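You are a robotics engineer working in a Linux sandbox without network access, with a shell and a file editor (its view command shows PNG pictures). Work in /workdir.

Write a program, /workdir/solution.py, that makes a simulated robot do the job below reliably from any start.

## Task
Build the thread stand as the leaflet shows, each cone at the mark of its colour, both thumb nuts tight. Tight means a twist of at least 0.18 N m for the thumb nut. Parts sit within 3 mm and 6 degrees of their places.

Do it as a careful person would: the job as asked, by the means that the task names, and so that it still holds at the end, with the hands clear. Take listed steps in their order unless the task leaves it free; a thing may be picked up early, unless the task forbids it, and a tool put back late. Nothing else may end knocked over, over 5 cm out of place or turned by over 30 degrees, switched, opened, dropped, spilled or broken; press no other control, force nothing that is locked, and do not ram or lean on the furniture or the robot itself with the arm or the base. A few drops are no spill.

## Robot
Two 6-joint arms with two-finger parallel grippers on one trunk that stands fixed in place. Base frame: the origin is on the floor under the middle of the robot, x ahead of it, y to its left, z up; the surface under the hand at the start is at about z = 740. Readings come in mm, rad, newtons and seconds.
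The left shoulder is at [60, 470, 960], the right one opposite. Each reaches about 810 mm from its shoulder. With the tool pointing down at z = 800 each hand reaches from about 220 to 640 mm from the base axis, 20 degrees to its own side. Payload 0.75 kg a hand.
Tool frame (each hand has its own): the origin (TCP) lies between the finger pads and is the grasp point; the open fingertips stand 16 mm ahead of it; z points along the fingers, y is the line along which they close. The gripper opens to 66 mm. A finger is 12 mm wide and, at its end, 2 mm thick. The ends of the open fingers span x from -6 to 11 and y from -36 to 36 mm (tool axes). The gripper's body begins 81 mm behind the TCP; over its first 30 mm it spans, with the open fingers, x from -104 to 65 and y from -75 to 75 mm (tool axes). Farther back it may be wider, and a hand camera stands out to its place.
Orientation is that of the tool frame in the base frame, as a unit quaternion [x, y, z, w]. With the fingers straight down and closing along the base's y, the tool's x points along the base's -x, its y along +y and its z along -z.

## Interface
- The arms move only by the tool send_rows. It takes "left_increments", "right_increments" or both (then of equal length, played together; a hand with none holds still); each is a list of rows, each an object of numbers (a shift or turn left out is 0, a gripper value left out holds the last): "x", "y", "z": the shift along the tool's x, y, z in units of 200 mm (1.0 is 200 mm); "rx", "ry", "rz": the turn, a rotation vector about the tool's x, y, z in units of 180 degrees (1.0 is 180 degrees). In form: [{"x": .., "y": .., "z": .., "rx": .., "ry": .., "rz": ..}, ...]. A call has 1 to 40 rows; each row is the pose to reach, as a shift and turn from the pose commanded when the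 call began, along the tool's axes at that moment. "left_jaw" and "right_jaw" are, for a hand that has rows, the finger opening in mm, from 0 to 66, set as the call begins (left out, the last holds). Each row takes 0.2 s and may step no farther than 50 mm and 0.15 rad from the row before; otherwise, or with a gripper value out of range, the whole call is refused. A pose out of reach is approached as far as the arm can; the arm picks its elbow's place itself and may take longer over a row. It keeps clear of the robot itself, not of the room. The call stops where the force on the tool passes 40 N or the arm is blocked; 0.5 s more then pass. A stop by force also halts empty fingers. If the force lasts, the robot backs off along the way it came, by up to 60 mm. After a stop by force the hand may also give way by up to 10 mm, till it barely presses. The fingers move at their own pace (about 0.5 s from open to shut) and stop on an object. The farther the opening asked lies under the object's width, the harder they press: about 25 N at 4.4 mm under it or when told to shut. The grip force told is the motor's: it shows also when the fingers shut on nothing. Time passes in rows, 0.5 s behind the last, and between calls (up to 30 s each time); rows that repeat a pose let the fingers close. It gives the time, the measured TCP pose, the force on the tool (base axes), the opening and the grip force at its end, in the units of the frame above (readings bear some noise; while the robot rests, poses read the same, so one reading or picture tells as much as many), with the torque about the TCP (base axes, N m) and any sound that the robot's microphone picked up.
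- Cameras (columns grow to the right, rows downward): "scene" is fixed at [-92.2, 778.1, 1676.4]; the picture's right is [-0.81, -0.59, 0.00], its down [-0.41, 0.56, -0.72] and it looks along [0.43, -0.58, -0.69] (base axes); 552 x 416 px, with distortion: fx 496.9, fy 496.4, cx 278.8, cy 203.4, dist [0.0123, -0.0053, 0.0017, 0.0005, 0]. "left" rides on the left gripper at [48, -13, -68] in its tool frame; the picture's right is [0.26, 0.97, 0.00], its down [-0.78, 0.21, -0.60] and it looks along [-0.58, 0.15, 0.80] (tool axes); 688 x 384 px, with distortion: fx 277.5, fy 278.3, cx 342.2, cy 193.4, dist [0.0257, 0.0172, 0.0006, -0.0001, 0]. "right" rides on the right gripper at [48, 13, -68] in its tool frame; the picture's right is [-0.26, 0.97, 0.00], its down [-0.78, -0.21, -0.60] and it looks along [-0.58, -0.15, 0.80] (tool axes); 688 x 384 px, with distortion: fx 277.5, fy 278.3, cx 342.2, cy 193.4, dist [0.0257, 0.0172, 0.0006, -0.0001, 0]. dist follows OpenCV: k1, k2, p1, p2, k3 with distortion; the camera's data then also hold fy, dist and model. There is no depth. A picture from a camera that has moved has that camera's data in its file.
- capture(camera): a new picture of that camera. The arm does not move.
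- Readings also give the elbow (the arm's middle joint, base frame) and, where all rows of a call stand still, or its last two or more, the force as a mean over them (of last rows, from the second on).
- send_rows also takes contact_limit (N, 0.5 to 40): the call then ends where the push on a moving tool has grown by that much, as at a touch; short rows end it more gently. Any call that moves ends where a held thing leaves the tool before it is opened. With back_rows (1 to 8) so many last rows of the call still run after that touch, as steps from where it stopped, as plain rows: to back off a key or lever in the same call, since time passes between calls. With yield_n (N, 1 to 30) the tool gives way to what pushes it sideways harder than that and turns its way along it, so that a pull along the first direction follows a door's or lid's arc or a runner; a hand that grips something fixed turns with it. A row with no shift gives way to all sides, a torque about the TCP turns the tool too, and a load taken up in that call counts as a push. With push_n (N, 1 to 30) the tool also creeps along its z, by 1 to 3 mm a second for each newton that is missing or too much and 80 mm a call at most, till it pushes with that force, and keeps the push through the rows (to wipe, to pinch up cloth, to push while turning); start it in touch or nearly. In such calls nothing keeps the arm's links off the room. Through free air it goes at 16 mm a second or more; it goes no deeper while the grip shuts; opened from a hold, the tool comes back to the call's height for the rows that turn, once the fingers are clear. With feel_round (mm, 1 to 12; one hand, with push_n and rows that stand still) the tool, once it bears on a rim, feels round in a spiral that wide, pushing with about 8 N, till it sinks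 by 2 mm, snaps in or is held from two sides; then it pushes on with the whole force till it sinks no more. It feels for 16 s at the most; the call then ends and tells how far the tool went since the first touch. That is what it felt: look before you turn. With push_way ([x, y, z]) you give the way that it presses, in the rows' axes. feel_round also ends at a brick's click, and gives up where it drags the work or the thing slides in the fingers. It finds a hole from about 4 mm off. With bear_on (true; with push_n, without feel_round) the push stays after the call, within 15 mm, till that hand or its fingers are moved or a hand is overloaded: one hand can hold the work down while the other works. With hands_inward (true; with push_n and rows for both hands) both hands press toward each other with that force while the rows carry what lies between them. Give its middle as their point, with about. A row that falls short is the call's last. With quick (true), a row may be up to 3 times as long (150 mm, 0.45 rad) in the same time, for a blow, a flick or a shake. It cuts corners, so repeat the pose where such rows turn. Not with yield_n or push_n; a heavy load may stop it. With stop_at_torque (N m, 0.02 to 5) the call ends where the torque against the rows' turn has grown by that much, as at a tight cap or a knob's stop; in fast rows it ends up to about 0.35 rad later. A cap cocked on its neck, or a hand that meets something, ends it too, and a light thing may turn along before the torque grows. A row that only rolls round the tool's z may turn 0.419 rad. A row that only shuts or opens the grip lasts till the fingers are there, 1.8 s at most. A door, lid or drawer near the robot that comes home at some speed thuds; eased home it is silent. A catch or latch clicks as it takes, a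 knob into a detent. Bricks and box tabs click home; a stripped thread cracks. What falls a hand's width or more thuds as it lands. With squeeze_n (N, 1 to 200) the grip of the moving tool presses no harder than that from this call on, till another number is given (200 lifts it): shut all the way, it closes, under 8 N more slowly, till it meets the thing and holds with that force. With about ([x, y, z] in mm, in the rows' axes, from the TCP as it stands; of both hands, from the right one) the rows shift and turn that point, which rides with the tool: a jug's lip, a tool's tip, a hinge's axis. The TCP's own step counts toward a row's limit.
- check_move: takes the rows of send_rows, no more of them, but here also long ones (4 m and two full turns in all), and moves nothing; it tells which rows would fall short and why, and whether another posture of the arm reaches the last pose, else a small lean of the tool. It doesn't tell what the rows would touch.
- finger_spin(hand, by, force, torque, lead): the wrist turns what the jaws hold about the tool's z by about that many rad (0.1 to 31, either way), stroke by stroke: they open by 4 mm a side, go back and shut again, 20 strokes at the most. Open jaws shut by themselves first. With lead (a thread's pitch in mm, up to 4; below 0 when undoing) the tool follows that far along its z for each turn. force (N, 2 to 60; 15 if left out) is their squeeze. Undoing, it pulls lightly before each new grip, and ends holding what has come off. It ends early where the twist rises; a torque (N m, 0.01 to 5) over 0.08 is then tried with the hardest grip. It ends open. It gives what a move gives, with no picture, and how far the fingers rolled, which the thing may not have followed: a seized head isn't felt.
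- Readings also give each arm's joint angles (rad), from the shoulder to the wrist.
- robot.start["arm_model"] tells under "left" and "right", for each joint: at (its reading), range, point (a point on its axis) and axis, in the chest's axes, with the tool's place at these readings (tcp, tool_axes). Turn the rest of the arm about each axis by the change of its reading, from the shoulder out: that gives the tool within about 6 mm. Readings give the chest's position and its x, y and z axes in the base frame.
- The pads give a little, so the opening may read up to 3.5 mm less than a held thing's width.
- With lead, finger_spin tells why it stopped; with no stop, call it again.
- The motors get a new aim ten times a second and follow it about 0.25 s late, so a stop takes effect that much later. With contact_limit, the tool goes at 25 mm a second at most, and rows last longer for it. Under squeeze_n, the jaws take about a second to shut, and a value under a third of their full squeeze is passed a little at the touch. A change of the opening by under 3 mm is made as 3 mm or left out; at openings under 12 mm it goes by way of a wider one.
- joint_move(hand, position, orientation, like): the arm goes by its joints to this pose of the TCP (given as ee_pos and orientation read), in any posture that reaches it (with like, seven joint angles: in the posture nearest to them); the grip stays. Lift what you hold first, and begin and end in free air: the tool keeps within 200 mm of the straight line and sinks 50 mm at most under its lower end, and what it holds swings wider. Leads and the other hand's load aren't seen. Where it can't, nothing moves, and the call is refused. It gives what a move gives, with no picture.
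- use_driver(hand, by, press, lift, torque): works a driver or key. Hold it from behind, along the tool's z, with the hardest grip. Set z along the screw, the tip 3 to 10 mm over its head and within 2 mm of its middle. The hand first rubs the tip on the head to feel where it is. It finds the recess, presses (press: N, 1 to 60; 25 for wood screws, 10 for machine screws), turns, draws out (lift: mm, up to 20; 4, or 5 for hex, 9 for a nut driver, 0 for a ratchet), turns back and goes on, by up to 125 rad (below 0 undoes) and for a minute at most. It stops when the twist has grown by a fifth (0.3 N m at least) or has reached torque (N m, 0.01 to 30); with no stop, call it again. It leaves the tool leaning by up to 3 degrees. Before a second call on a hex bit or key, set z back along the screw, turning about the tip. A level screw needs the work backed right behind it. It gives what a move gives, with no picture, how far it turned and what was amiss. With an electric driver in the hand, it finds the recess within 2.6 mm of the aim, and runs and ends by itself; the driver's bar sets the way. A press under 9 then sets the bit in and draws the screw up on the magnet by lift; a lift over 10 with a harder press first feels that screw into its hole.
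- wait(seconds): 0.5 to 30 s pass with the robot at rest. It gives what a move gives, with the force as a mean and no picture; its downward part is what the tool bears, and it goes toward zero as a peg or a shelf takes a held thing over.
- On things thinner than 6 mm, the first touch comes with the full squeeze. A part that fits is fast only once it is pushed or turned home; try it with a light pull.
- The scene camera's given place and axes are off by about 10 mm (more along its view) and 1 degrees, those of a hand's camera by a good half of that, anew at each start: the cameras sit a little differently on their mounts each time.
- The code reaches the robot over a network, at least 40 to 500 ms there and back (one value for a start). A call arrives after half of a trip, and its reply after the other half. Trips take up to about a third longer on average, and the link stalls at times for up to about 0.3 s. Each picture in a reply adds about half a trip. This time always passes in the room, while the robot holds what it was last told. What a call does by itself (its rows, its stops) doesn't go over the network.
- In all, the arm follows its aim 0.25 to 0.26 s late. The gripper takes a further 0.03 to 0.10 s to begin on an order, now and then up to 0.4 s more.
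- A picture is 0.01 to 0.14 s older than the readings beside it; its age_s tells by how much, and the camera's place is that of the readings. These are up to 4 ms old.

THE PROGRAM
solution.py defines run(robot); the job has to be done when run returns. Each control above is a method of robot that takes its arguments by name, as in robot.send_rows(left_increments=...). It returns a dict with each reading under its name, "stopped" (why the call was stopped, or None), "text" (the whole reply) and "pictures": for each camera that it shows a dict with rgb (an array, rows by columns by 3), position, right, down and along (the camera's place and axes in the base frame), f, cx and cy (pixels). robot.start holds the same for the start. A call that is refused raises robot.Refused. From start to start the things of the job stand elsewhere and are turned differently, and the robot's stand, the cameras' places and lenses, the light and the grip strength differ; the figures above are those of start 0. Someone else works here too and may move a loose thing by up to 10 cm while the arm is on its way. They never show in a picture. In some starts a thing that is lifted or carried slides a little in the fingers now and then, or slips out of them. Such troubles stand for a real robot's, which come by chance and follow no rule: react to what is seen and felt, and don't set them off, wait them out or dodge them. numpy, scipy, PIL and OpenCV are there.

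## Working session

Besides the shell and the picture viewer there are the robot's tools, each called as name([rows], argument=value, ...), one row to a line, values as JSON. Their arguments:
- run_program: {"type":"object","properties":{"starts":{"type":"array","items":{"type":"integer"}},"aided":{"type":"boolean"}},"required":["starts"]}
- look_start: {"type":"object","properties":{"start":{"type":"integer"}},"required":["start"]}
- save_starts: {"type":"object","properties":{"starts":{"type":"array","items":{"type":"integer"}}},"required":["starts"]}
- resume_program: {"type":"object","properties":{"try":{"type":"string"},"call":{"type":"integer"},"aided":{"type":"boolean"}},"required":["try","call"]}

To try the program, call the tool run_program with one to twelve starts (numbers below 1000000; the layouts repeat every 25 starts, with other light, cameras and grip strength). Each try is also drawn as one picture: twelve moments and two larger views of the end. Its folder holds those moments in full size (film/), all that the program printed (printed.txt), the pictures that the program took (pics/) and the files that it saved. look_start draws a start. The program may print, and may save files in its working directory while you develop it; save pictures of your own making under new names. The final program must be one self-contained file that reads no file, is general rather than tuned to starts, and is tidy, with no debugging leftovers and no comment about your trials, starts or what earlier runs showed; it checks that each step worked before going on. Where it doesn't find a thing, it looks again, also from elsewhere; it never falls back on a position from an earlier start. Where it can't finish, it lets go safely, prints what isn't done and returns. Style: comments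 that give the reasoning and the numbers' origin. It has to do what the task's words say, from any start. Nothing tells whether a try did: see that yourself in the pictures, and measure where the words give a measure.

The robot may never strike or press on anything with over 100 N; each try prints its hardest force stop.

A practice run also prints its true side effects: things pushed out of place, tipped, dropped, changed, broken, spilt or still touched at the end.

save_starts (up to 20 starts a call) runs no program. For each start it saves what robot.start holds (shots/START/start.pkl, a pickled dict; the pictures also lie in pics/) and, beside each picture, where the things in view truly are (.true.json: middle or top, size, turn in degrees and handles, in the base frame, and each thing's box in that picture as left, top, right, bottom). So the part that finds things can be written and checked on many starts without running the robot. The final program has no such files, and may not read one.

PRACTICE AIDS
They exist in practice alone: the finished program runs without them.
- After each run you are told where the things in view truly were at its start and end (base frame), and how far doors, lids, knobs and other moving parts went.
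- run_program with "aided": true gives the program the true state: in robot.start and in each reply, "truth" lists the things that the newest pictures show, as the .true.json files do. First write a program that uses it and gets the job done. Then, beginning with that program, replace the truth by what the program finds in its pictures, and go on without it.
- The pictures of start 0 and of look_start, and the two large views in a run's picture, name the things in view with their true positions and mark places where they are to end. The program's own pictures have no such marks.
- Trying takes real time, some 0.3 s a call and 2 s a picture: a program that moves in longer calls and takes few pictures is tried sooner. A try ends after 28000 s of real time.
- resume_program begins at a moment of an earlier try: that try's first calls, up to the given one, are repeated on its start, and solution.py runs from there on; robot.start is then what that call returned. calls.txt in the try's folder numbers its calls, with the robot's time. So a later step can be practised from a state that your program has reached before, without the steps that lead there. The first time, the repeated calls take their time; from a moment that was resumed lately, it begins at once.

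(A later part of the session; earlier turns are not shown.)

View /workdir/v/m1.png

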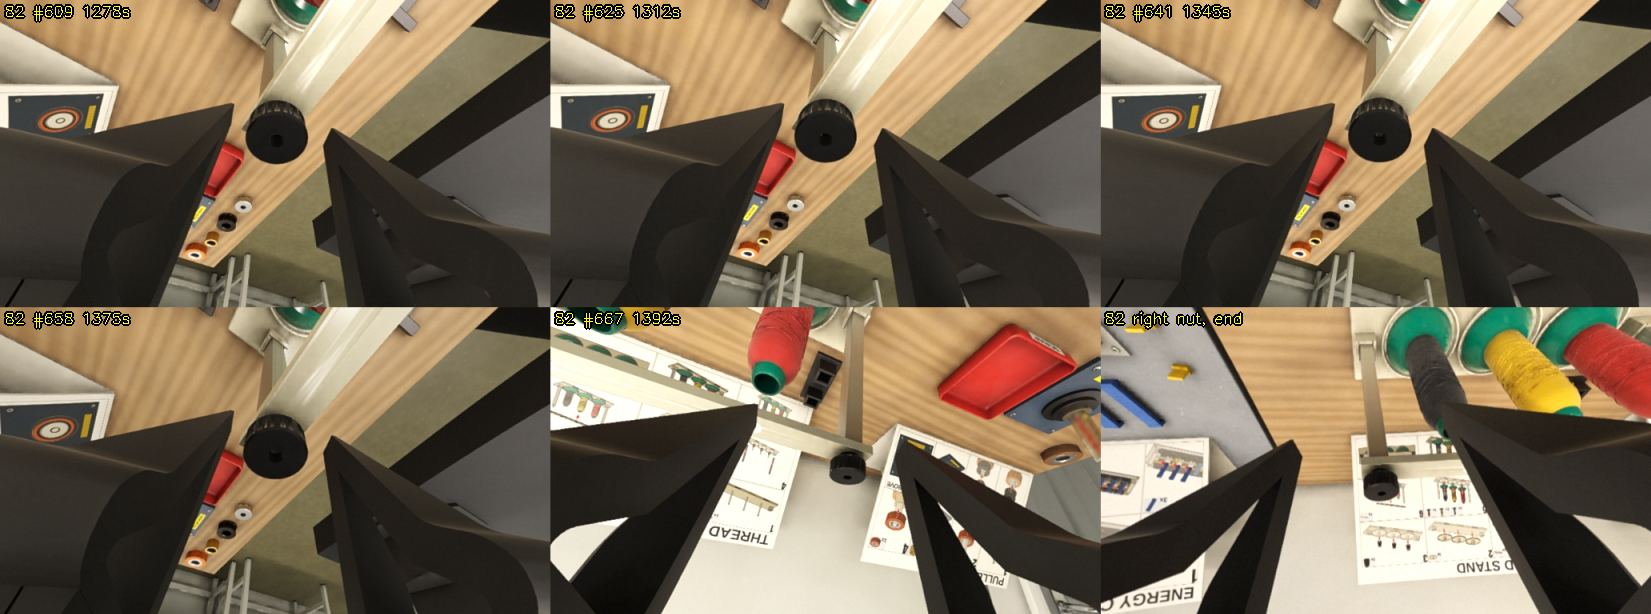

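run_program(starts=[100,84,85,86,87,88,89,90,91,92,93,94])

```text
start 100: the program ran to its end; ended at 1617 s after 861 calls; force stops 0; side effects: none; picture: runs/035_start100/film.png
truly, at the start (base frame, mm): thread stand foot middle [437.0, 80.0, 797.0], turned -89.0 degrees; square post middle [546.0, 249.0, 866.0], turned -96.0 degrees; square post middle [605.0, 242.0, 866.0], turned -96.0 degrees; cone dish middle [323.0, -228.0, 750.0], turned -86.0 degrees; cone holder middle [693.0, 345.0, 757.0], turned -140.0 degrees; binding thread cone middle [591.0, 359.0, 824.0], turned -97.0 degrees; cone dish middle [468.0, -210.0, 750.0], turned -80.0 degrees; cone holder middle [538.0, 19.0, 757.0], turned 100.0 degrees; binding thread cone middle [308.0, 452.0, 824.0], turned 95.0 degrees; cone dish middle [676.0, -267.0, 750.0], turned 31.0 degrees; cone holder middle [579.0, 168.0, 757.0], turned 109.0 degrees; binding thread cone middle [457.0, 363.0, 824.0], turned 6.0 degrees; thread guide bar middle [310.0, 89.0, 758.0], turned -91.0 degrees; thumb nut middle [596.0, -50.0, 749.0], turned -114.0 degrees; thumb nut middle [530.0, -49.0, 749.0], turned 83.0 degrees; toothed pulley middle [320.0, 645.0, 750.0], turned -90.0 degrees
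truly, at the end (base frame, mm): thread stand foot middle [437.0, 80.0, 797.0], turned -89.0 degrees; square post middle [439.0, -106.0, 874.0], turned -92.0 degrees; square post middle [435.0, 267.0, 874.0], turned -92.0 degrees; cone dish middle [439.0, -30.0, 766.0], turned 80.0 degrees; binding thread cone middle [436.0, 190.0, 843.0], turned -65.0 degrees; cone dish middle [436.0, 190.0, 766.0], turned 99.0 degrees; binding thread cone middle [437.0, 80.0, 843.0], turned 50.0 degrees; cone dish middle [437.0, 80.0, 766.0], turned 76.0 degrees; binding thread cone middle [440.0, -30.0, 843.0], turned -23.0 degrees; thread guide bar middle [438.0, 80.0, 975.0], turned -89.0 degrees; thumb nut middle [435.0, 267.0, 988.0], turned -173.0 degrees; thumb nut middle [439.0, -106.0, 988.0], turned 25.0 degrees; chain divider middle [370.0, -390.0, 755.0], turned -85.0 degrees; knurled nut middle [320.0, 565.0, 750.0], turned -90.0 degrees; chain divider middle [430.0, -390.0, 755.0], turned -88.0 degrees; chain divider middle [490.0, -390.0, 755.0], turned -98.0 degrees
Setback: the holder has been moved
The thread stand is built and both thumb nuts are tight.

start 84: the program ran to its end; ended at 1663 s after 978 calls; force stops 0; side effects: none; picture: runs/035_start84/film.png
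truly, at the start (base frame, mm): thread stand foot middle [429.0, 72.0, 797.0], turned -88.0 degrees; square post middle [546.0, 217.0, 866.0], turned -55.0 degrees; square post middle [595.0, 251.0, 866.0], turned -55.0 degrees; cone dish middle [340.0, -226.0, 750.0], turned 95.0 degrees; cone holder middle [590.0, 90.0, 757.0], turned 167.0 degrees; binding thread cone middle [619.0, 352.0, 824.0], turned -169.0 degrees; cone dish middle [475.0, -224.0, 750.0], turned -90.0 degrees; cone holder middle [604.0, -42.0, 757.0], turned 108.0 degrees; binding thread cone middle [303.0, 452.0, 824.0], turned -178.0 degrees; cone dish middle [620.0, -259.0, 750.0], turned 31.0 degrees; cone holder middle [555.0, 22.0, 757.0], turned -144.0 degrees; binding thread cone middle [429.0, 358.0, 824.0], turned 14.0 degrees; thread guide bar middle [318.0, 137.0, 758.0], turned -90.0 degrees; thumb nut middle [537.0, -68.0, 749.0], turned 120.0 degrees; thumb nut middle [582.0, -137.0, 749.0], turned 122.0 degrees; bar rest middle [318.0, 137.0, 747.0], turned -90.0 degrees
truly, at the end (base frame, mm): thread stand foot middle [429.0, 72.0, 797.0], turned -88.0 degrees; square post middle [424.0, 258.0, 875.0], turned -1.0 degrees; square post middle [434.0, -115.0, 874.0], turned -91.0 degrees; cone dish middle [426.0, 182.0, 766.0], turned -129.0 degrees; binding thread cone middle [427.0, 182.0, 843.0], turned -138.0 degrees; cone dish middle [432.0, -39.0, 766.0], turned 90.0 degrees; binding thread cone middle [430.0, 73.0, 843.0], turned 138.0 degrees; cone dish middle [429.0, 71.0, 766.0], turned 47.0 degrees; binding thread cone middle [433.0, -39.0, 843.0], turned 0.0 degrees; thread guide bar middle [429.0, 71.0, 975.0], turned -88.0 degrees; thumb nut middle [424.0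, 258.0, 988.0], turned 141.0 degrees; thumb nut middle [434.0, -115.0, 988.0], turned 98.0 degrees; chain divider middle [370.0, -390.0, 755.0], turned -85.0 degrees; knurled nut middle [320.0, 565.0, 750.0], turned -90.0 degrees; toothed pulley middle [320.0, 645.0, 750.0], turned -90.0 degrees; chain divider middle [430.0, -390.0, 755.0], turned -88.0 degrees
Setback: the left arm fell short: stopped in row 5 (left hand): the held thing left the tool; the commanded pose is now the measured one
The thread stand is built and both thumb nuts are tight.

start 85: the program ran to its end; ended at 1844 s after 862 calls; force stops 0; side effects: none; picture: runs/035_start85/film.png
truly, at the start (base frame, mm): thread stand foot middle [436.0, 61.0, 797.0], turned -92.0 degrees; square post middle [541.0, 213.0, 866.0], turned -104.0 degrees; square post middle [600.0, 198.0, 866.0], turned -104.0 degrees; cone dish middle [313.0, -229.0, 750.0], turned 84.0 degrees; cone holder middle [557.0, 136.0, 757.0], turned -11.0 degrees; binding thread cone middle [629.0, 337.0, 824.0], turned 16.0 degrees; cone dish middle [471.0, -222.0, 750.0], turned -91.0 degrees; cone holder middle [607.0, 77.0, 757.0], turned 154.0 degrees; binding thread cone middle [335.0, 358.0, 824.0], turned -40.0 degrees; cone dish middle [691.0, -251.0, 750.0], turned -174.0 degrees; cone holder middle [540.0, 42.0, 757.0], turned -103.0 degrees; binding thread cone middle [493.0, 368.0, 824.0], turned 9.0 degrees; thread guide bar middle [304.0, 57.0, 758.0], turned -86.0 degrees; thumb nut middle [537.0, -21.0, 749.0], turned -61.0 degrees; thumb nut middle [554.0, -84.0, 749.0], turned -52.0 degrees; toothed pulley middle [320.0, 645.0, 750.0], turned -90.0 degrees
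truly, at the end (base frame, mm): thread stand foot middle [436.0, 61.0, 797.0], turned -92.0 degrees; square post middle [430.0, -126.0, 874.0], turned -95.0 degrees; square post middle [442.0, 248.0, 874.0], turned -94.0 degrees; cone dish middle [440.0, 171.0, 766.0], turned 68.0 degrees; binding thread cone middle [439.0, 170.0, 843.0], turned 41.0 degrees; cone dish middle [433.0, -49.0, 766.0], turned 178.0 degrees; binding thread cone middle [437.0, 61.0, 843.0], turned -57.0 degrees; cone dish middle [436.0, 60.0, 766.0], turned -131.0 degrees; binding thread cone middle [433.0, -49.0, 843.0], turned -54.0 degrees; thread guide bar middle [436.0, 61.0, 975.0], turned -92.0 degrees; thumb nut middle [430.0, -126.0, 988.0], turned -90.0 degrees; thumb nut middle [442.0, 248.0, 988.0], turned 134.0 degrees; chain divider middle [370.0, -390.0, 755.0], turned -85.0 degrees; knurled nut middle [320.0, 565.0, 750.0], turned -90.0 degrees; toothed pulley middle [320.0, 645.0, 750.0], turned -90.0 degrees; chain divider middle [430.0, -390.0, 755.0], turned -88.0 degrees
Setback: the colours of cones and marks are not all seen
The thread stand is built and both thumb nuts are tight.

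start 86: the program ran to its end; ended at 1618 s after 957 calls; force stops 0; side effects: none; picture: runs/035_start86/film.png
truly, at the start (base frame, mm): thread stand foot middle [439.0, 69.0, 797.0], turned -90.0 degrees; square post middle [539.0, 247.0, 866.0], turned -92.0 degrees; square post middle [599.0, 245.0, 866.0], turned -92.0 degrees; cone dish middle [329.0, -227.0, 750.0], turned -76.0 degrees; binding thread cone middle [580.0, 350.0, 824.0], turned -94.0 degrees; cone dish middle [493.0, -211.0, 750.0], turned -88.0 degrees; cone holder middle [542.0, 64.0, 757.0], turned 97.0 degrees; binding thread cone middle [335.0, 358.0, 824.0], turned -40.0 degrees; cone dish middle [660.0, -246.0, 750.0], turned 143.0 degrees; cone holder middle [604.0, 3.0, 757.0], turned 80.0 degrees; binding thread cone middle [460.0, 358.0, 824.0], turned 10.0 degrees; thread guide bar middle [333.0, 67.0, 758.0], turned -87.0 degrees; thumb nut middle [550.0, -15.0, 749.0], turned 30.0 degrees; thumb nut middle [542.0, -119.0, 749.0], turned -77.0 degrees; toothed pulley middle [320.0, 645.0, 750.0], turned -90.0 degrees; spacer sleeve middle [320.0, 725.0, 752.0], turned -90.0 degrees
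truly, at the end (base frame, mm): thread stand foot middle [439.0, 69.0, 797.0], turned -90.0 degrees; square post middle [440.0, 256.0, 874.0], turned -93.0 degrees; square post middle [438.0, -118.0, 874.0], turned -93.0 degrees; binding thread cone middle [440.0, 178.0, 843.0], turned -57.0 degrees; cone dish middle [438.0, -41.0, 766.0], turned 31.0 degrees; binding thread cone middle [439.0, 67.0, 843.0], turned -59.0 degrees; cone dish middle [439.0, 69.0, 766.0], turned -174.0 degrees; binding thread cone middle [439.0, -43.0, 843.0], turned -3.0 degrees; thread guide bar middle [439.0, 69.0, 975.0], turned -90.0 degrees; thumb nut middle [438.0, -118.0, 988.0], turned -84.0 degrees; thumb nut middle [440.0, 256.0, 988.0], turned -47.0 degrees; chain divider middle [370.0, -390.0, 755.0], turned -85.0 degrees; knurled nut middle [320.0, 565.0, 750.0], turned -90.0 degrees; toothed pulley middle [320.0, 645.0, 750.0], turned -90.0 degrees; chain divider middle [430.0, -390.0, 755.0], turned -88.0 degrees; chain divider middle [490.0, -390.0, 755.0], turned -98.0 degrees
The thread stand is built and both thumb nuts are tight.

start 87: the program ran to its end; ended at 1930 s after 1049 calls; force stops 0; side effects: none; picture: runs/035_start87/film.png
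truly, at the start (base frame, mm): thread stand foot middle [442.0, 57.0, 797.0], turned -89.0 degrees; square post middle [539.0, 260.0, 866.0], turned -91.0 degrees; square post middle [599.0, 259.0, 866.0], turned -91.0 degrees; cone dish middle [315.0, -244.0, 750.0], turned 146.0 degrees; cone holder middle [578.0, 183.0, 757.0], turned -107.0 degrees; binding thread cone middle [579.0, 380.0, 824.0], turned -90.0 degrees; cone dish middle [519.0, -232.0, 750.0], turned -100.0 degrees; cone holder middle [690.0, 344.0, 757.0], turned -154.0 degrees; binding thread cone middle [335.0, 358.0, 824.0], turned -40.0 degrees; cone dish middle [720.0, -239.0, 750.0], turned -97.0 degrees; cone holder middle [599.0, 129.0, 757.0], turned -45.0 degrees; binding thread cone middle [460.0, 358.0, 824.0], turned 10.0 degrees; thread guide bar middle [315.0, 69.0, 758.0], turned -85.0 degrees; thumb nut middle [558.0, 29.0, 749.0], turned -60.0 degrees; thumb nut middle [582.0, -123.0, 749.0], turned -107.0 degrees; toothed pulley middle [320.0, 645.0, 750.0], turned -90.0 degrees
truly, at the end (base frame, mm): thread stand foot middle [442.0, 57.0, 797.0], turned -89.0 degrees; square post middle [439.0, 244.0, 875.0], turned -92.0 degrees; square post middle [444.0, -130.0, 875.0], turned -92.0 degrees; cone dish middle [440.0, 167.0, 766.0], turned -79.0 degrees; binding thread cone middle [441.0, 166.0, 843.0], turned -46.0 degrees; cone dish middle [444.0, -54.0, 766.0], turned -9.0 degrees; binding thread cone middle [443.0, 57.0, 843.0], turned -68.0 degrees; cone dish middle [442.0, 57.0, 766.0], turned -96.0 degrees; binding thread cone middle [444.0, -55.0, 843.0], turned -3.0 degrees; thread guide bar middle [442.0, 57.0, 975.0], turned -89.0 degrees; thumb nut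 middle [444.0, -130.0, 988.0], turned -135.0 degrees; thumb nut middle [439.0, 244.0, 988.0], turned -108.0 degrees; chain divider middle [370.0, -390.0, 755.0], turned -85.0 degrees; knurled nut middle [320.0, 565.0, 750.0], turned -90.0 degrees; toothed pulley middle [320.0, 645.0, 750.0], turned -90.0 degrees; chain divider middle [430.0, -390.0, 755.0], turned -88.0 degrees
Setback: the dish does not go on
Setback: the holder has been moved
The thread stand is built and both thumb nuts are tight.

start 88: the program ran to its end; ended at 1923 s after 1036 calls; force stops 0; side effects: none; picture: runs/035_start88/film.png
truly, at the start (base frame, mm): thread stand foot middle [444.0, 164.0, 797.0], turned -88.0 degrees; square post middle [547.0, 319.0, 866.0], turned -85.0 degrees; square post middle [607.0, 325.0, 866.0], turned -85.0 degrees; cone dish middle [302.0, -165.0, 750.0], turned 138.0 degrees; cone holder middle [712.0, 416.0, 757.0], turned -119.0 degrees; binding thread cone middle [593.0, 448.0, 824.0], turned -116.0 degrees; cone dish middle [457.0, -135.0, 750.0], turned -89.0 degrees; cone holder middle [560.0, 171.0, 757.0], turned -94.0 degrees; binding thread cone middle [288.0, 505.0, 824.0], turned -135.0 degrees; cone dish middle [669.0, -133.0, 750.0], turned 2.0 degrees; cone holder middle [546.0, 250.0, 757.0], turned 137.0 degrees; binding thread cone middle [459.0, 449.0, 824.0], turned 10.0 degrees; thread guide bar middle [287.0, 174.0, 758.0], turned -89.0 degrees; thumb nut middle [576.0, -8.0, 749.0], turned 176.0 degrees; thumb nut middle [569.0, -80.0, 749.0], turned -142.0 degrees; toothed pulley middle [320.0, 745.0, 750.0], turned -90.0 degrees
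truly, at the end (base frame, mm): thread stand foot middle [444.0, 164.0, 797.0], turned -88.0 degrees; square post middle [451.0, -23.0, 875.0], turned 180.0 degrees; square post middle [436.0, 351.0, 874.0], turned -90.0 degrees; cone dish middle [444.0, 164.0, 766.0], turned 51.0 degrees; binding thread cone middle [441.0, 274.0, 843.0], turned -81.0 degrees; cone dish middle [439.0, 274.0, 766.0], turned 93.0 degrees; binding thread cone middle [445.0, 163.0, 843.0], turned -171.0 degrees; cone dish middle [448.0, 55.0, 766.0], turned 19.0 degrees; binding thread cone middle [447.0, 54.0, 843.0], turned -32.0 degrees; thread guide bar middle [444.0, 164.0, 975.0], turned -88.0 degrees; thumb nut middle [451.0, -23.0, 988.0], turned 121.0 degrees; thumb nut middle [436.0, 351.0, 988.0], turned -80.0 degrees; chain divider middle [370.0, -290.0, 755.0], turned -85.0 degrees; chain divider middle [430.0, -290.0, 755.0], turned -88.0 degrees; scrap tray middle [445.0, 603.0, 755.0], turned -90.0 degrees; chain divider middle [490.0, -290.0, 755.0], turned -98.0 degrees
The thread stand is built and both thumb nuts are tight.

start 89: the program ran to its end; ended at 1618 s after 835 calls; force stops 0; side effects: none; picture: runs/035_start89/film.png
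truly, at the start (base frame, mm): thread stand foot middle [436.0, 68.0, 797.0], turned -86.0 degrees; square post middle [550.0, 253.0, 866.0], turned -90.0 degrees; square post middle [610.0, 253.0, 866.0], turned -90.0 degrees; cone dish middle [329.0, -227.0, 750.0], turned -92.0 degrees; cone holder middle [549.0, 200.0, 757.0], turned -92.0 degrees; binding thread cone middle [593.0, 360.0, 824.0], turned -74.0 degrees; cone dish middle [478.0, -243.0, 750.0], turned -89.0 degrees; cone holder middle [562.0, 133.0, 757.0], turned 167.0 degrees; binding thread cone middle [286.0, 447.0, 824.0], turned 141.0 degrees; cone dish middle [626.0, -240.0, 750.0], turned -100.0 degrees; cone holder middle [548.0, -2.0, 757.0], turned 74.0 degrees; binding thread cone middle [429.0, 354.0, 824.0], turned 15.0 degrees; thread guide bar middle [300.0, 91.0, 758.0], turned -87.0 degrees; thumb nut middle [568.0, -59.0, 749.0], turned -53.0 degrees; thumb nut middle [588.0, -140.0, 749.0], turned -75.0 degrees; toothed pulley middle [320.0, 645.0, 750.0], turned -90.0 degrees
truly, at the end (base frame, mm): thread stand foot middle [436.0, 68.0, 797.0], turned -86.0 degrees; square post middle [448.0, -118.0, 874.0], turned -179.0 degrees; square post middle [424.0, 255.0, 874.0], turned -89.0 degrees; cone dish middle [443.0, -42.0, 766.0], turned 137.0 degrees; binding thread cone middle [430.0, 179.0, 843.0], turned -41.0 degrees; cone dish middle [428.0, 178.0, 766.0], turned -145.0 degrees; binding thread cone middle [437.0, 67.0, 843.0], turned 100.0 degrees; cone dish middle [435.0, 68.0, 766.0], turned -67.0 degrees; binding thread cone middle [444.0, -42.0, 843.0], turned 4.0 degrees; thread guide bar middle [436.0, 68.0, 975.0], turned -86.0 degrees; thumb nut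 middle [448.0, -118.0, 988.0], turned -112.0 degrees; thumb nut middle [424.0, 255.0, 988.0], turned -131.0 degrees; chain divider middle [370.0, -390.0, 755.0], turned -85.0 degrees; knurled nut middle [320.0, 565.0, 750.0], turned -90.0 degrees; toothed pulley middle [320.0, 645.0, 750.0], turned -90.0 degrees; chain divider middle [430.0, -390.0, 755.0], turned -88.0 degrees
The thread stand is built and both thumb nuts are tight.

start 90: the program ran to its end; ended at 1542 s after 950 calls; force stops 0; side effects: none; picture: runs/035_start90/film.png
truly, at the start (base frame, mm): thread stand foot middle [400.0, 168.0, 797.0], turned -90.0 degrees; square post middle [500.0, 353.0, 866.0], turned -90.0 degrees; square post middle [560.0, 353.0, 866.0], turned -90.0 degrees; cone dish middle [293.0, -136.0, 750.0], turned -95.0 degrees; cone holder middle [527.0, 246.0, 757.0], turned -130.0 degrees; binding thread cone middle [584.0, 461.0, 824.0], turned 121.0 degrees; cone dish middle [424.0, -125.0, 750.0], turned -93.0 degrees; cone holder middle [515.0, 160.0, 757.0], turned -174.0 degrees; binding thread cone middle [285.0, 458.0, 824.0], turned -40.0 degrees; cone dish middle [580.0, -148.0, 750.0], turned -59.0 degrees; cone holder middle [545.0, 105.0, 757.0], turned -99.0 degrees; binding thread cone middle [409.0, 456.0, 824.0], turned 5.0 degrees; thread guide bar middle [297.0, 156.0, 758.0], turned -92.0 degrees; thumb nut middle [517.0, 40.0, 749.0], turned -20.0 degrees; thumb nut middle [514.0, -14.0, 749.0], turned 78.0 degrees; bar rest middle [297.0, 156.0, 747.0], turned -92.0 degrees
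truly, at the end (base frame, mm): thread stand foot middle [400.0, 168.0, 797.0], turned -90.0 degrees; square post middle [400.0, -20.0, 875.0], turned 178.0 degrees; square post middle [400.0, 356.0, 875.0], turned -93.0 degrees; cone dish middle [401.0, 278.0, 766.0], turned 145.0 degrees; binding thread cone middle [402.0, 278.0, 843.0], turned 136.0 degrees; cone dish middle [400.0, 168.0, 766.0], turned 132.0 degrees; binding thread cone middle [400.0, 168.0, 843.0], turned -85.0 degrees; cone dish middle [399.0, 58.0, 766.0], turned -29.0 degrees; binding thread cone middle [399.0, 58.0, 843.0], turned -41.0 degrees; thread guide bar middle [399.0, 168.0, 975.0], turned 90.0 degrees; thumb nut middle [399.0, 356.0, 988.0], turned -13.0 degrees; thumb nut middle [400.0, -20.0, 988.0], turned -1.0 degrees; chain divider middle [320.0, -290.0, 755.0], turned -85.0 degrees; knurled nut middle [270.0, 665.0, 750.0], turned -90.0 degrees; chain divider middle [380.0, -290.0, 755.0], turned -88.0 degrees; scrap tray middle [395.0, 603.0, 755.0], turned -90.0 degrees
Setback: the holder has been moved
The thread stand is built and both thumb nuts are tight.

start 91: the program ran to its end; ended at 1594 s after 913 calls; force stops 0; side effects: none; picture: runs/035_start91/film.png
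truly, at the start (base frame, mm): thread stand foot middle [429.0, 82.0, 797.0], turned -90.0 degrees; square post middle [539.0, 212.0, 866.0], turned -73.0 degrees; square post middle [596.0, 229.0, 866.0], turned -73.0 degrees; cone dish middle [331.0, -237.0, 750.0], turned -100.0 degrees; cone holder middle [714.0, 331.0, 757.0], turned -45.0 degrees; binding thread cone middle [583.0, 378.0, 824.0], turned -88.0 degrees; cone dish middle [475.0, -219.0, 750.0], turned -97.0 degrees; cone holder middle [594.0, 61.0, 757.0], turned 175.0 degrees; binding thread cone middle [302.0, 413.0, 824.0], turned -90.0 degrees; cone dish middle [722.0, -255.0, 750.0], turned -10.0 degrees; cone holder middle [593.0, -262.0, 757.0], turned 115.0 degrees; binding thread cone middle [460.0, 358.0, 824.0], turned 10.0 degrees; thread guide bar middle [307.0, 70.0, 758.0], turned -96.0 degrees; thumb nut middle [596.0, -9.0, 749.0], turned 56.0 degrees; thumb nut middle [585.0, -122.0, 749.0], turned -11.0 degrees; toothed pulley middle [320.0, 645.0, 750.0], turned -90.0 degrees
truly, at the end (base frame, mm): thread stand foot middle [429.0, 82.0, 797.0], turned -90.0 degrees; square post middle [427.0, -105.0, 875.0], turned 177.0 degrees; square post middle [430.0, 269.0, 875.0], turned -93.0 degrees; cone dish middle [428.0, 81.0, 766.0], turned 80.0 degrees; binding thread cone middle [430.0, 193.0, 843.0], turned -57.0 degrees; cone dish middle [428.0, -28.0, 766.0], turned 38.0 degrees; binding thread cone middle [430.0, 81.0, 843.0], turned -119.0 degrees; cone dish middle [429.0, 192.0, 766.0], turned -42.0 degrees; binding thread cone middle [429.0, -29.0, 843.0], turned -36.0 degrees; thread guide bar middle [429.0, 83.0, 975.0], turned -91.0 degrees; thumb nut middle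 [426.0, -105.0, 989.0], turned -40.0 degrees; thumb nut middle [429.0, 270.0, 988.0], turned -54.0 degrees; chain divider middle [370.0, -390.0, 755.0], turned -85.0 degrees; knurled nut middle [320.0, 565.0, 750.0], turned -90.0 degrees; toothed pulley middle [320.0, 645.0, 750.0], turned -90.0 degrees; chain divider middle [430.0, -390.0, 755.0], turned -88.0 degrees
Setback: the left camera does not show the foot
Setback: the thumb nut has been moved
The thread stand is built and both thumb nuts are tight.

start 92: the program ran to its end; ended at 1153 s after 570 calls; force stops 0; side effects: none; picture: runs/035_start92/film.png
truly, at the start (base frame, mm): thread stand foot middle [430.0, 56.0, 797.0], turned -90.0 degrees; square post middle [547.0, 253.0, 866.0], turned -97.0 degrees; square post middle [606.0, 246.0, 866.0], turned -97.0 degrees; cone dish middle [333.0, -228.0, 750.0], turned -177.0 degrees; cone holder middle [546.0, 116.0, 757.0], turned -100.0 degrees; binding thread cone middle [580.0, 367.0, 824.0], turned -87.0 degrees; cone dish middle [495.0, -235.0, 750.0], turned -85.0 degrees; cone holder middle [707.0, 355.0, 757.0], turned -81.0 degrees; binding thread cone middle [292.0, 416.0, 824.0], turned -66.0 degrees; cone dish middle [645.0, -250.0, 750.0], turned -166.0 degrees; cone holder middle [536.0, 32.0, 757.0], turned -71.0 degrees; binding thread cone middle [448.0, 356.0, 824.0], turned 18.0 degrees; thread guide bar middle [293.0, 127.0, 758.0], turned -91.0 degrees; thumb nut middle [568.0, -44.0, 749.0], turned -85.0 degrees; thumb nut middle [597.0, -97.0, 749.0], turned -55.0 degrees; toothed pulley middle [320.0, 645.0, 750.0], turned -90.0 degrees
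truly, at the end (base frame, mm): thread stand foot middle [430.0, 56.0, 797.0], turned -90.0 degrees; square post middle [548.0, 243.0, 783.0], turned -91.0 degrees; square post middle [429.0, -131.0, 874.0], turned -90.0 degrees; cone dish middle [430.0, 166.0, 766.0], turned 112.0 degrees; cone holder middle [430.0, 57.0, 794.0], turned -100.0 degrees; binding thread cone middle [568.0, 379.0, 824.0], turned -97.0 degrees; cone dish middle [429.0, -53.0, 766.0], turned -161.0 degrees; cone holder middle [431.0, 166.0, 794.0], turned -172.0 degrees; binding thread cone middle [292.0, 416.0, 824.0], turned -66.0 degrees; cone dish middle [430.0, 56.0, 766.0], turned -122.0 degrees; cone holder middle [429.0, -54.0, 794.0], turned -87.0 degrees; binding thread cone middle [448.0, 356.0, 824.0], turned 18.0 degrees; thread guide bar middle [293.0, 127.0, 758.0], turned -91.0 degrees; thumb nut middle [467.0, -177.0, 749.0], turned 4.0 degrees; thumb nut middle [341.0, -1.0, 749.0], turned -77.0 degrees; chain divider middle [370.0, -390.0, 755.0], turned -85.0 degrees
Setback: the dish has been moved
Setback: the left post is not seen on its place
Setback: the fingers missed the post
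Setback: the fingers missed the post
Setback: the post has been moved
Setback: no way is found to bring the left post
Setback: the post has been moved
Setback: no way is found to bring the left post
Setback: no way is found to bring the left post
Setback: no way is found to bring the left post
Setback: no way is found to bring the left post
Not done: the left post, the right cone, the middle cone, the left cone, the guide bar, the left thumb nut, the right thumb nut

start 93: the program ran to its end; ended at 1698 s after 989 calls; force stops 0; side effects: none; picture: runs/035_start93/film.png
truly, at the start (base frame, mm): thread stand foot middle [429.0, 155.0, 797.0], turned -93.0 degrees; square post middle [533.0, 344.0, 866.0], turned -86.0 degrees; square post middle [593.0, 348.0, 866.0], turned -86.0 degrees; cone dish middle [331.0, -133.0, 750.0], turned -97.0 degrees; cone holder middle [581.0, 218.0, 757.0], turned -109.0 degrees; binding thread cone middle [584.0, 452.0, 824.0], turned -97.0 degrees; cone dish middle [466.0, -136.0, 750.0], turned -85.0 degrees; cone holder middle [684.0, 399.0, 757.0], turned -42.0 degrees; binding thread cone middle [335.0, 458.0, 824.0], turned -40.0 degrees; cone dish middle [649.0, -158.0, 750.0], turned 100.0 degrees; cone holder middle [588.0, 129.0, 757.0], turned -82.0 degrees; binding thread cone middle [459.0, 435.0, 824.0], turned 4.0 degrees; thread guide bar middle [309.0, 171.0, 758.0], turned -94.0 degrees; thumb nut middle [577.0, 65.0, 749.0], turned -19.0 degrees; thumb nut middle [593.0, -22.0, 749.0], turned -48.0 degrees; toothed pulley middle [320.0, 745.0, 750.0], turned -90.0 degrees
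truly, at the end (base frame, mm): thread stand foot middle [429.0, 155.0, 797.0], turned -93.0 degrees; square post middle [420.0, -32.0, 874.0], turned 175.0 degrees; square post middle [437.0, 342.0, 874.0], turned -95.0 degrees; cone dish middle [434.0, 265.0, 766.0], turned 128.0 degrees; binding thread cone middle [433.0, 265.0, 843.0], turned -60.0 degrees; cone dish middle [428.0, 156.0, 766.0], turned 32.0 degrees; binding thread cone middle [429.0, 153.0, 843.0], turned -88.0 degrees; cone dish middle [423.0, 45.0, 766.0], turned 127.0 degrees; binding thread cone middle [425.0, 44.0, 843.0], turned -42.0 degrees; thread guide bar middle [429.0, 156.0, 975.0], turned -93.0 degrees; thumb nut middle [437.0, 342.0, 988.0], turned -11.0 degrees; thumb nut middle [420.0, -32.0, 988.0], turned -18.0 degrees; chain divider middle [370.0, -290.0, 755.0], turned -85.0 degrees; knurled nut middle [320.0, 665.0, 750.0], turned -90.0 degrees; chain divider middle [430.0, -290.0, 755.0], turned -88.0 degrees; toothed pulley middle [320.0, 745.0, 750.0], turned -90.0 degrees
Setback: the holder has been moved
The thread stand is built and both thumb nuts are tight.

start 94: the program ran to its end; ended at 1429 s after 866 calls; force stops 0; side effects: none; picture: runs/035_start94/film.png
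truly, at the start (base frame, mm): thread stand foot middle [451.0, 63.0, 797.0], turned -91.0 degrees; square post middle [550.0, 253.0, 866.0], turned -90.0 degrees; square post middle [610.0, 253.0, 866.0], turned -90.0 degrees; cone dish middle [309.0, -234.0, 750.0], turned 105.0 degrees; cone holder middle [581.0, 131.0, 757.0], turned -99.0 degrees; binding thread cone middle [700.0, 366.0, 824.0], turned -83.0 degrees; cone dish middle [463.0, -229.0, 750.0], turned -92.0 degrees; cone holder middle [573.0, 58.0, 757.0], turned 163.0 degrees; binding thread cone middle [343.0, 357.0, 824.0], turned -41.0 degrees; cone dish middle [605.0, -241.0, 750.0], turned -93.0 degrees; cone holder middle [561.0, -16.0, 757.0], turned -58.0 degrees; binding thread cone middle [517.0, 349.0, 824.0], turned -99.0 degrees; thread guide bar middle [318.0, 71.0, 758.0], turned -84.0 degrees; thumb nut middle [571.0, -67.0, 749.0], turned 175.0 degrees; thumb nut middle [575.0, -123.0, 749.0], turned -122.0 degrees; toothed pulley middle [320.0, 645.0, 750.0], turned -90.0 degrees
truly, at the end (base frame, mm): thread stand foot middle [451.0, 63.0, 797.0], turned -91.0 degrees; square post middle [454.0, 250.0, 875.0], turned -93.0 degrees; square post middle [448.0, -123.0, 875.0], turned -94.0 degrees; cone dish middle [453.0, 174.0, 766.0], turned 58.0 degrees; binding thread cone middle [454.0, 174.0, 843.0], turned -63.0 degrees; cone dish middle [450.0, -46.0, 766.0], turned 132.0 degrees; binding thread cone middle [451.0, 63.0, 843.0], turned -57.0 degrees; cone dish middle [451.0, 63.0, 766.0], turned -65.0 degrees; binding thread cone middle [450.0, -48.0, 843.0], turned -127.0 degrees; thread guide bar middle [452.0, 64.0, 975.0], turned -91.0 degrees; thumb nut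 middle [449.0, -123.0, 988.0], turned 100.0 degrees; thumb nut middle [455.0, 250.0, 988.0], turned -93.0 degrees; chain divider middle [370.0, -390.0, 755.0], turned -85.0 degrees; knurled nut middle [320.0, 565.0, 750.0], turned -90.0 degrees; toothed pulley middle [320.0, 645.0, 750.0], turned -90.0 degrees; chain divider middle [430.0, -390.0, 755.0], turned -88.0 degrees
The thread stand is built and both thumb nuts are tight.
```

```bash
cd /workdir && cmp solution.py old/solution_031.py && echo same && ls runs/035_start92 && cat runs/035_start92/printed.txt | tail -30 && cat tools/marks.py && cat tools/around.py && cat tools/mont.py
```

```text
same
calls.txt
film
film.png
pics
printed.txt
solution.py
Setback: the dish has been moved
Setback: the left post is not seen on its place
Setback: the fingers missed the post
Setback: the fingers missed the post
Setback: the post has been moved
Setback: no way is found to bring the left post
Setback: the post has been moved
Setback: no way is found to bring the left post
Setback: no way is found to bring the left post
Setback: no way is found to bring the left post
Setback: no way is found to bring the left post
Not done: the left post, the right cone, the middle cone, the left cone, the guide bar, the left thumb nut, the right thumb nut
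# for each try: the late hand pictures that best show the foot's marks with the cones
import sys,glob,json,os,numpy as np,cv2
sys.path.insert(0,'/workdir/tools'); from mont import mont
feet={20:(426,58,-91),21:(432,113,-90),22:(427,24,-91),23:(436,123,-94),24:(447,165,-90),53:(426,158,-91),54:(426,68,-91),55:(444,114,-87),56:(423,106,-90),57:(450,168,-90),58:(442,63,-91),59:(429,72,-88),60:(436,61,-92),61:(439,69,-90),62:(442,57,-89),63:(444,164,-88),64:(436,69,-86),65:(400,168,-90),66:(429,82,-90),67:(430,56,-90),68:(429,155,-93),69:(451,63,-91),76:(448,104,-91)}
def best(run,foot):
    x,y,a=foot; a=np.radians(a+90); R=np.array([[np.cos(a),-np.sin(a),0],[np.sin(a),np.cos(a),0],[0,0,1]])
    P=np.array([(u,v,z) for v in(110,0,-110) for u,z in((-58,9),(-23,70))])@R.T+(x,y,740)
    fs=sorted(glob.glob(f'/workdir/runs/{run}/pics/*.json'),key=lambda p:int(os.path.basename(p).split('_')[0])); fs=fs[int(len(fs)*.72):]; out=[]
    for f in fs:
        c=json.load(open(f)); Q=(P-c['position'])@np.array([c['right'],c['down'],c['along']]).T; uv=Q[:,:2]/Q[:,2:]*c['f']+(c['cx'],c['cy'])
        ok=(Q[:,2]>30)&(uv[:,0]>20)&(uv[:,0]<668)&(uv[:,1]>15)&(uv[:,1]<250); ray=(c['position']-P[2])/np.linalg.norm(c['position']-P[2])
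        out.append((ok.sum()+8*min((-ray@R[:,0]),.5),f[:-4]+'png'))
    return sorted(out)[::-1]
if __name__=='__main__':
    ims=[];lab=[]
    for s in map(int,sys.argv[3:]):
        f=best(os.path.basename(sorted(glob.glob(f'/workdir/runs/*_start{s}'))[-1]),feet[s])[int(sys.argv[2])][1]; ims.append(cv2.imread(f)); lab.append(f'{s} '+os.path.basename(f))
    cv2.imwrite(sys.argv[1],mont(ims,2,1,lab))
# around.py out run call before after : the pictures of a try around a call
import sys,glob,os,cv2
sys.path.insert(0,'/workdir/tools'); from mont import mont
def pics(run):
    calls=[l.split() for l in open(f'/workdir/runs/{run}/calls.txt')]
    fs=[p for p in sorted(glob.glob(f'/workdir/runs/{run}/pics/*.png'),key=lambda p:int(os.path.basename(p).split('_')[0])) if not os.path.basename(p).startswith('000')]
    caps=[(int(c[0]),float(c[1])) for c in calls if c[3]=='capture']; assert len(caps)==len(fs),(len(caps),len(fs))
    return [(n,t,f) for (n,t),f in zip(caps,fs)]
if __name__=='__main__':
    ims=[];lab=[]
    a=sys.argv[2:]
    for run,call,b,f in zip(*[iter(a)]*4):
        P=pics(run); k=sum(n<int(call) for n,_,_ in P)
        for n,t,p in P[k-int(b):k+int(f)]: ims.append(cv2.imread(p)); lab.append(f'{run[9:]} #{n} {t:.0f}s {p.split("_")[-1][0]}')
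    cv2.imwrite(sys.argv[1],mont(ims,4,.6,lab))
import sys, cv2, numpy as np
def mont(imgs, cols, scale=1.0, labels=None):
    h=max(i.shape[0] for i in imgs); w=max(i.shape[1] for i in imgs)
    rows=(len(imgs)+cols-1)//cols
    out=np.zeros((rows*h,cols*w,3),np.uint8)
    for k,i in enumerate(imgs):
        r,c=divmod(k,cols); out[r*h:r*h+i.shape[0],c*w:c*w+i.shape[1]]=i
    if scale!=1: out=cv2.resize(out,None,fx=scale,fy=scale,interpolation=cv2.INTER_CUBIC if scale>1 else cv2.INTER_AREA)
    if labels:
        for k,l in enumerate(labels):
            r,c=divmod(k,cols); cv2.putText(out,str(l),(int(c*w*scale)+4,int(r*h*scale)+16),0,0.5,(0,0,0),3);cv2.putText(out,str(l),(int(c*w*scale)+4,int(r*h*scale)+16),0,0.5,(0,255,255),1)
    return out
if __name__=='__main__':
    out=sys.argv[1]; cols=int(sys.argv[2]); sc=float(sys.argv[3])
    fs=sys.argv[4:]
    cv2.imwrite(out,mont([cv2.imread(f) for f in fs],cols,sc,[f.split('/')[-1][:-4] for f in fs]))
```

View /workdir/runs/035_start92/film.png

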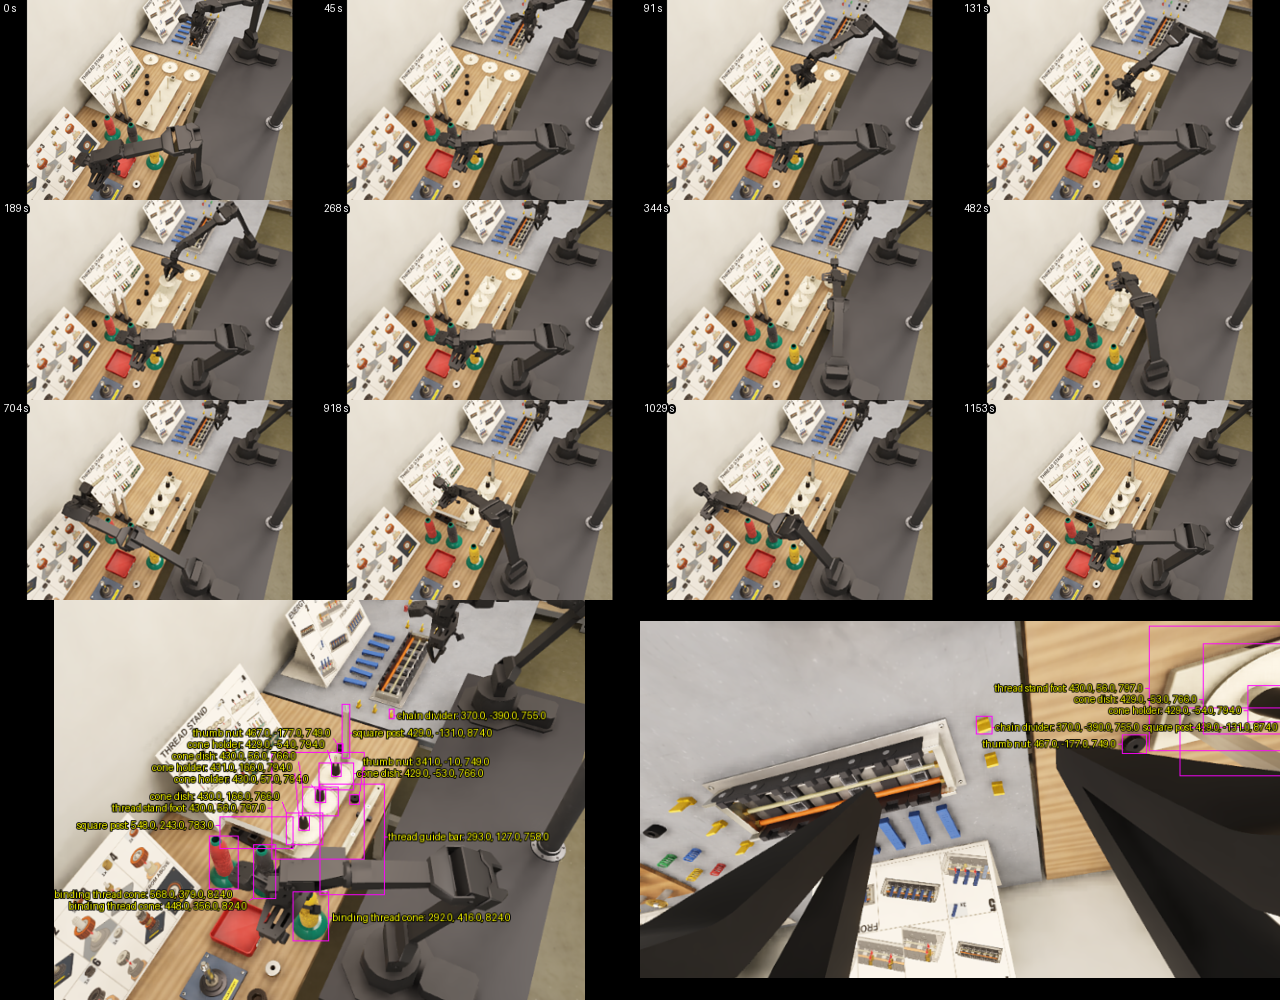

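```bash
cd /workdir && awk '$2>690 && $2<900' runs/035_start92/calls.txt | cut -c1-170 | head -120
```

```text
356 690.5 s send_rows
357 690.6 s capture
358 696.9 s send_rows
359 698.1 s send_rows
360 704.3 s send_rows
361 704.5 s capture
362 707.1 s send_rows
363 707.2 s capture
364 709.3 s send_rows
365 709.5 s capture
366 711.4 s send_rows
367 712.7 s send_rows
368 713.7 s send_rows
369 715.0 s send_rows
370 717.5 s send_rows
371 717.6 s capture
372 723.7 s send_rows
373 723.9 s capture
374 727.6 s send_rows
375 728.8 s send_rows
376 729.0 s capture
377 731.2 s send_rows
378 732.4 s send_rows
379 734.5 s send_rows
380 734.7 s capture
381 735.6 s capture
382 737.4 s send_rows
383 737.6 s capture
384 738.6 s capture
385 740.1 s send_rows
386 742.2 s send_rows
387 742.3 s capture
388 743.3 s capture
389 745.2 s send_rows
390 745.4 s capture
391 746.3 s capture
392 747.9 s send_rows
393 749.9 s send_rows
394 750.1 s capture
395 750.9 s capture
396 752.7 s send_rows
397 752.8 s capture
398 753.2 s capture
399 755.0 s send_rows
400 756.1 s send_rows
401 757.1 s send_rows
402 758.2 s send_rows
403 759.3 s send_rows
404 760.3 s send_rows
405 761.4 s send_rows
406 762.5 s send_rows
407 764.6 s send_rows
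408 764.7 s capture
409 765.7 s capture
410 767.5 s send_rows
411 767.6 s capture
412 768.6 s capture
413 770.4 s send_rows
414 771.5 s send_rows
415 773.5 s send_rows
416 773.7 s capture
417 774.7 s capture
418 776.4 s send_rows
419 776.5 s capture
420 777.4 s capture
421 779.2 s send_rows
422 780.2 s send_rows
423 782.3 s send_rows
424 782.4 s capture
425 783.3 s capture
426 785.1 s send_rows
427 785.9 s send_rows
428 786.1 s capture
429 786.9 s capture
430 788.6 s send_rows
431 790.9 s send_rows
432 791.1 s capture
433 797.4 s send_rows
434 803.5 s send_rows
435 803.6 s capture
436 809.2 s send_rows
437 813.5 s send_rows
438 813.6 s capture
439 816.0 s send_rows
440 816.1 s capture
441 817.9 s send_rows
442 818.1 s capture
443 819.7 s send_rows
444 821.0 s send_rows
445 822.1 s send_rows
446 823.3 s send_rows
447 825.8 s send_rows
448 826.0 s capture
449 830.3 s send_rows
450 830.4 s capture
451 836.7 s send_rows
452 836.8 s capture
453 839.8 s send_rows
454 840.9 s send_rows
455 842.0 s send_rows
456 843.0 s send_rows
457 845.1 s send_rows
458 845.2 s capture
459 846.7 s capture
460 848.5 s send_rows
461 848.6 s capture
462 850.2 s capture
463 852.2 s send_rows
464 853.3 s send_rows
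465 855.3 s send_rows
466 855.5 s capture
467 856.4 s capture
468 858.1 s send_rows
469 859.1 s send_rows
470 859.3 s capture
471 860.2 s capture
472 863.4 s send_rows
473 865.6 s send_rows
474 865.8 s capture
475 871.6 s send_rows
```

```bash
cd /workdir && sed -i 's/^def best/feet.update({100:(437,80,-89),84:(429,72,-88),85:(436,61,-92),86:(439,69,-90),87:(442,57,-89),88:(444,164,-88),89:(436,68,-86),90:(400,168,-90),91:(429,82,-90),93:(429,155,-93),94:(451,63,-91)})\ndef best/' tools/marks.py && OMP_NUM_THREADS=1 python3 tools/marks.py /tmp/m1.png 0 100 84 85 86 87 88 && OMP_NUM_THREADS=1 python3 tools/marks.py /tmp/m2.png 0 89 90 91 93 94
```

```text
(no output)
```

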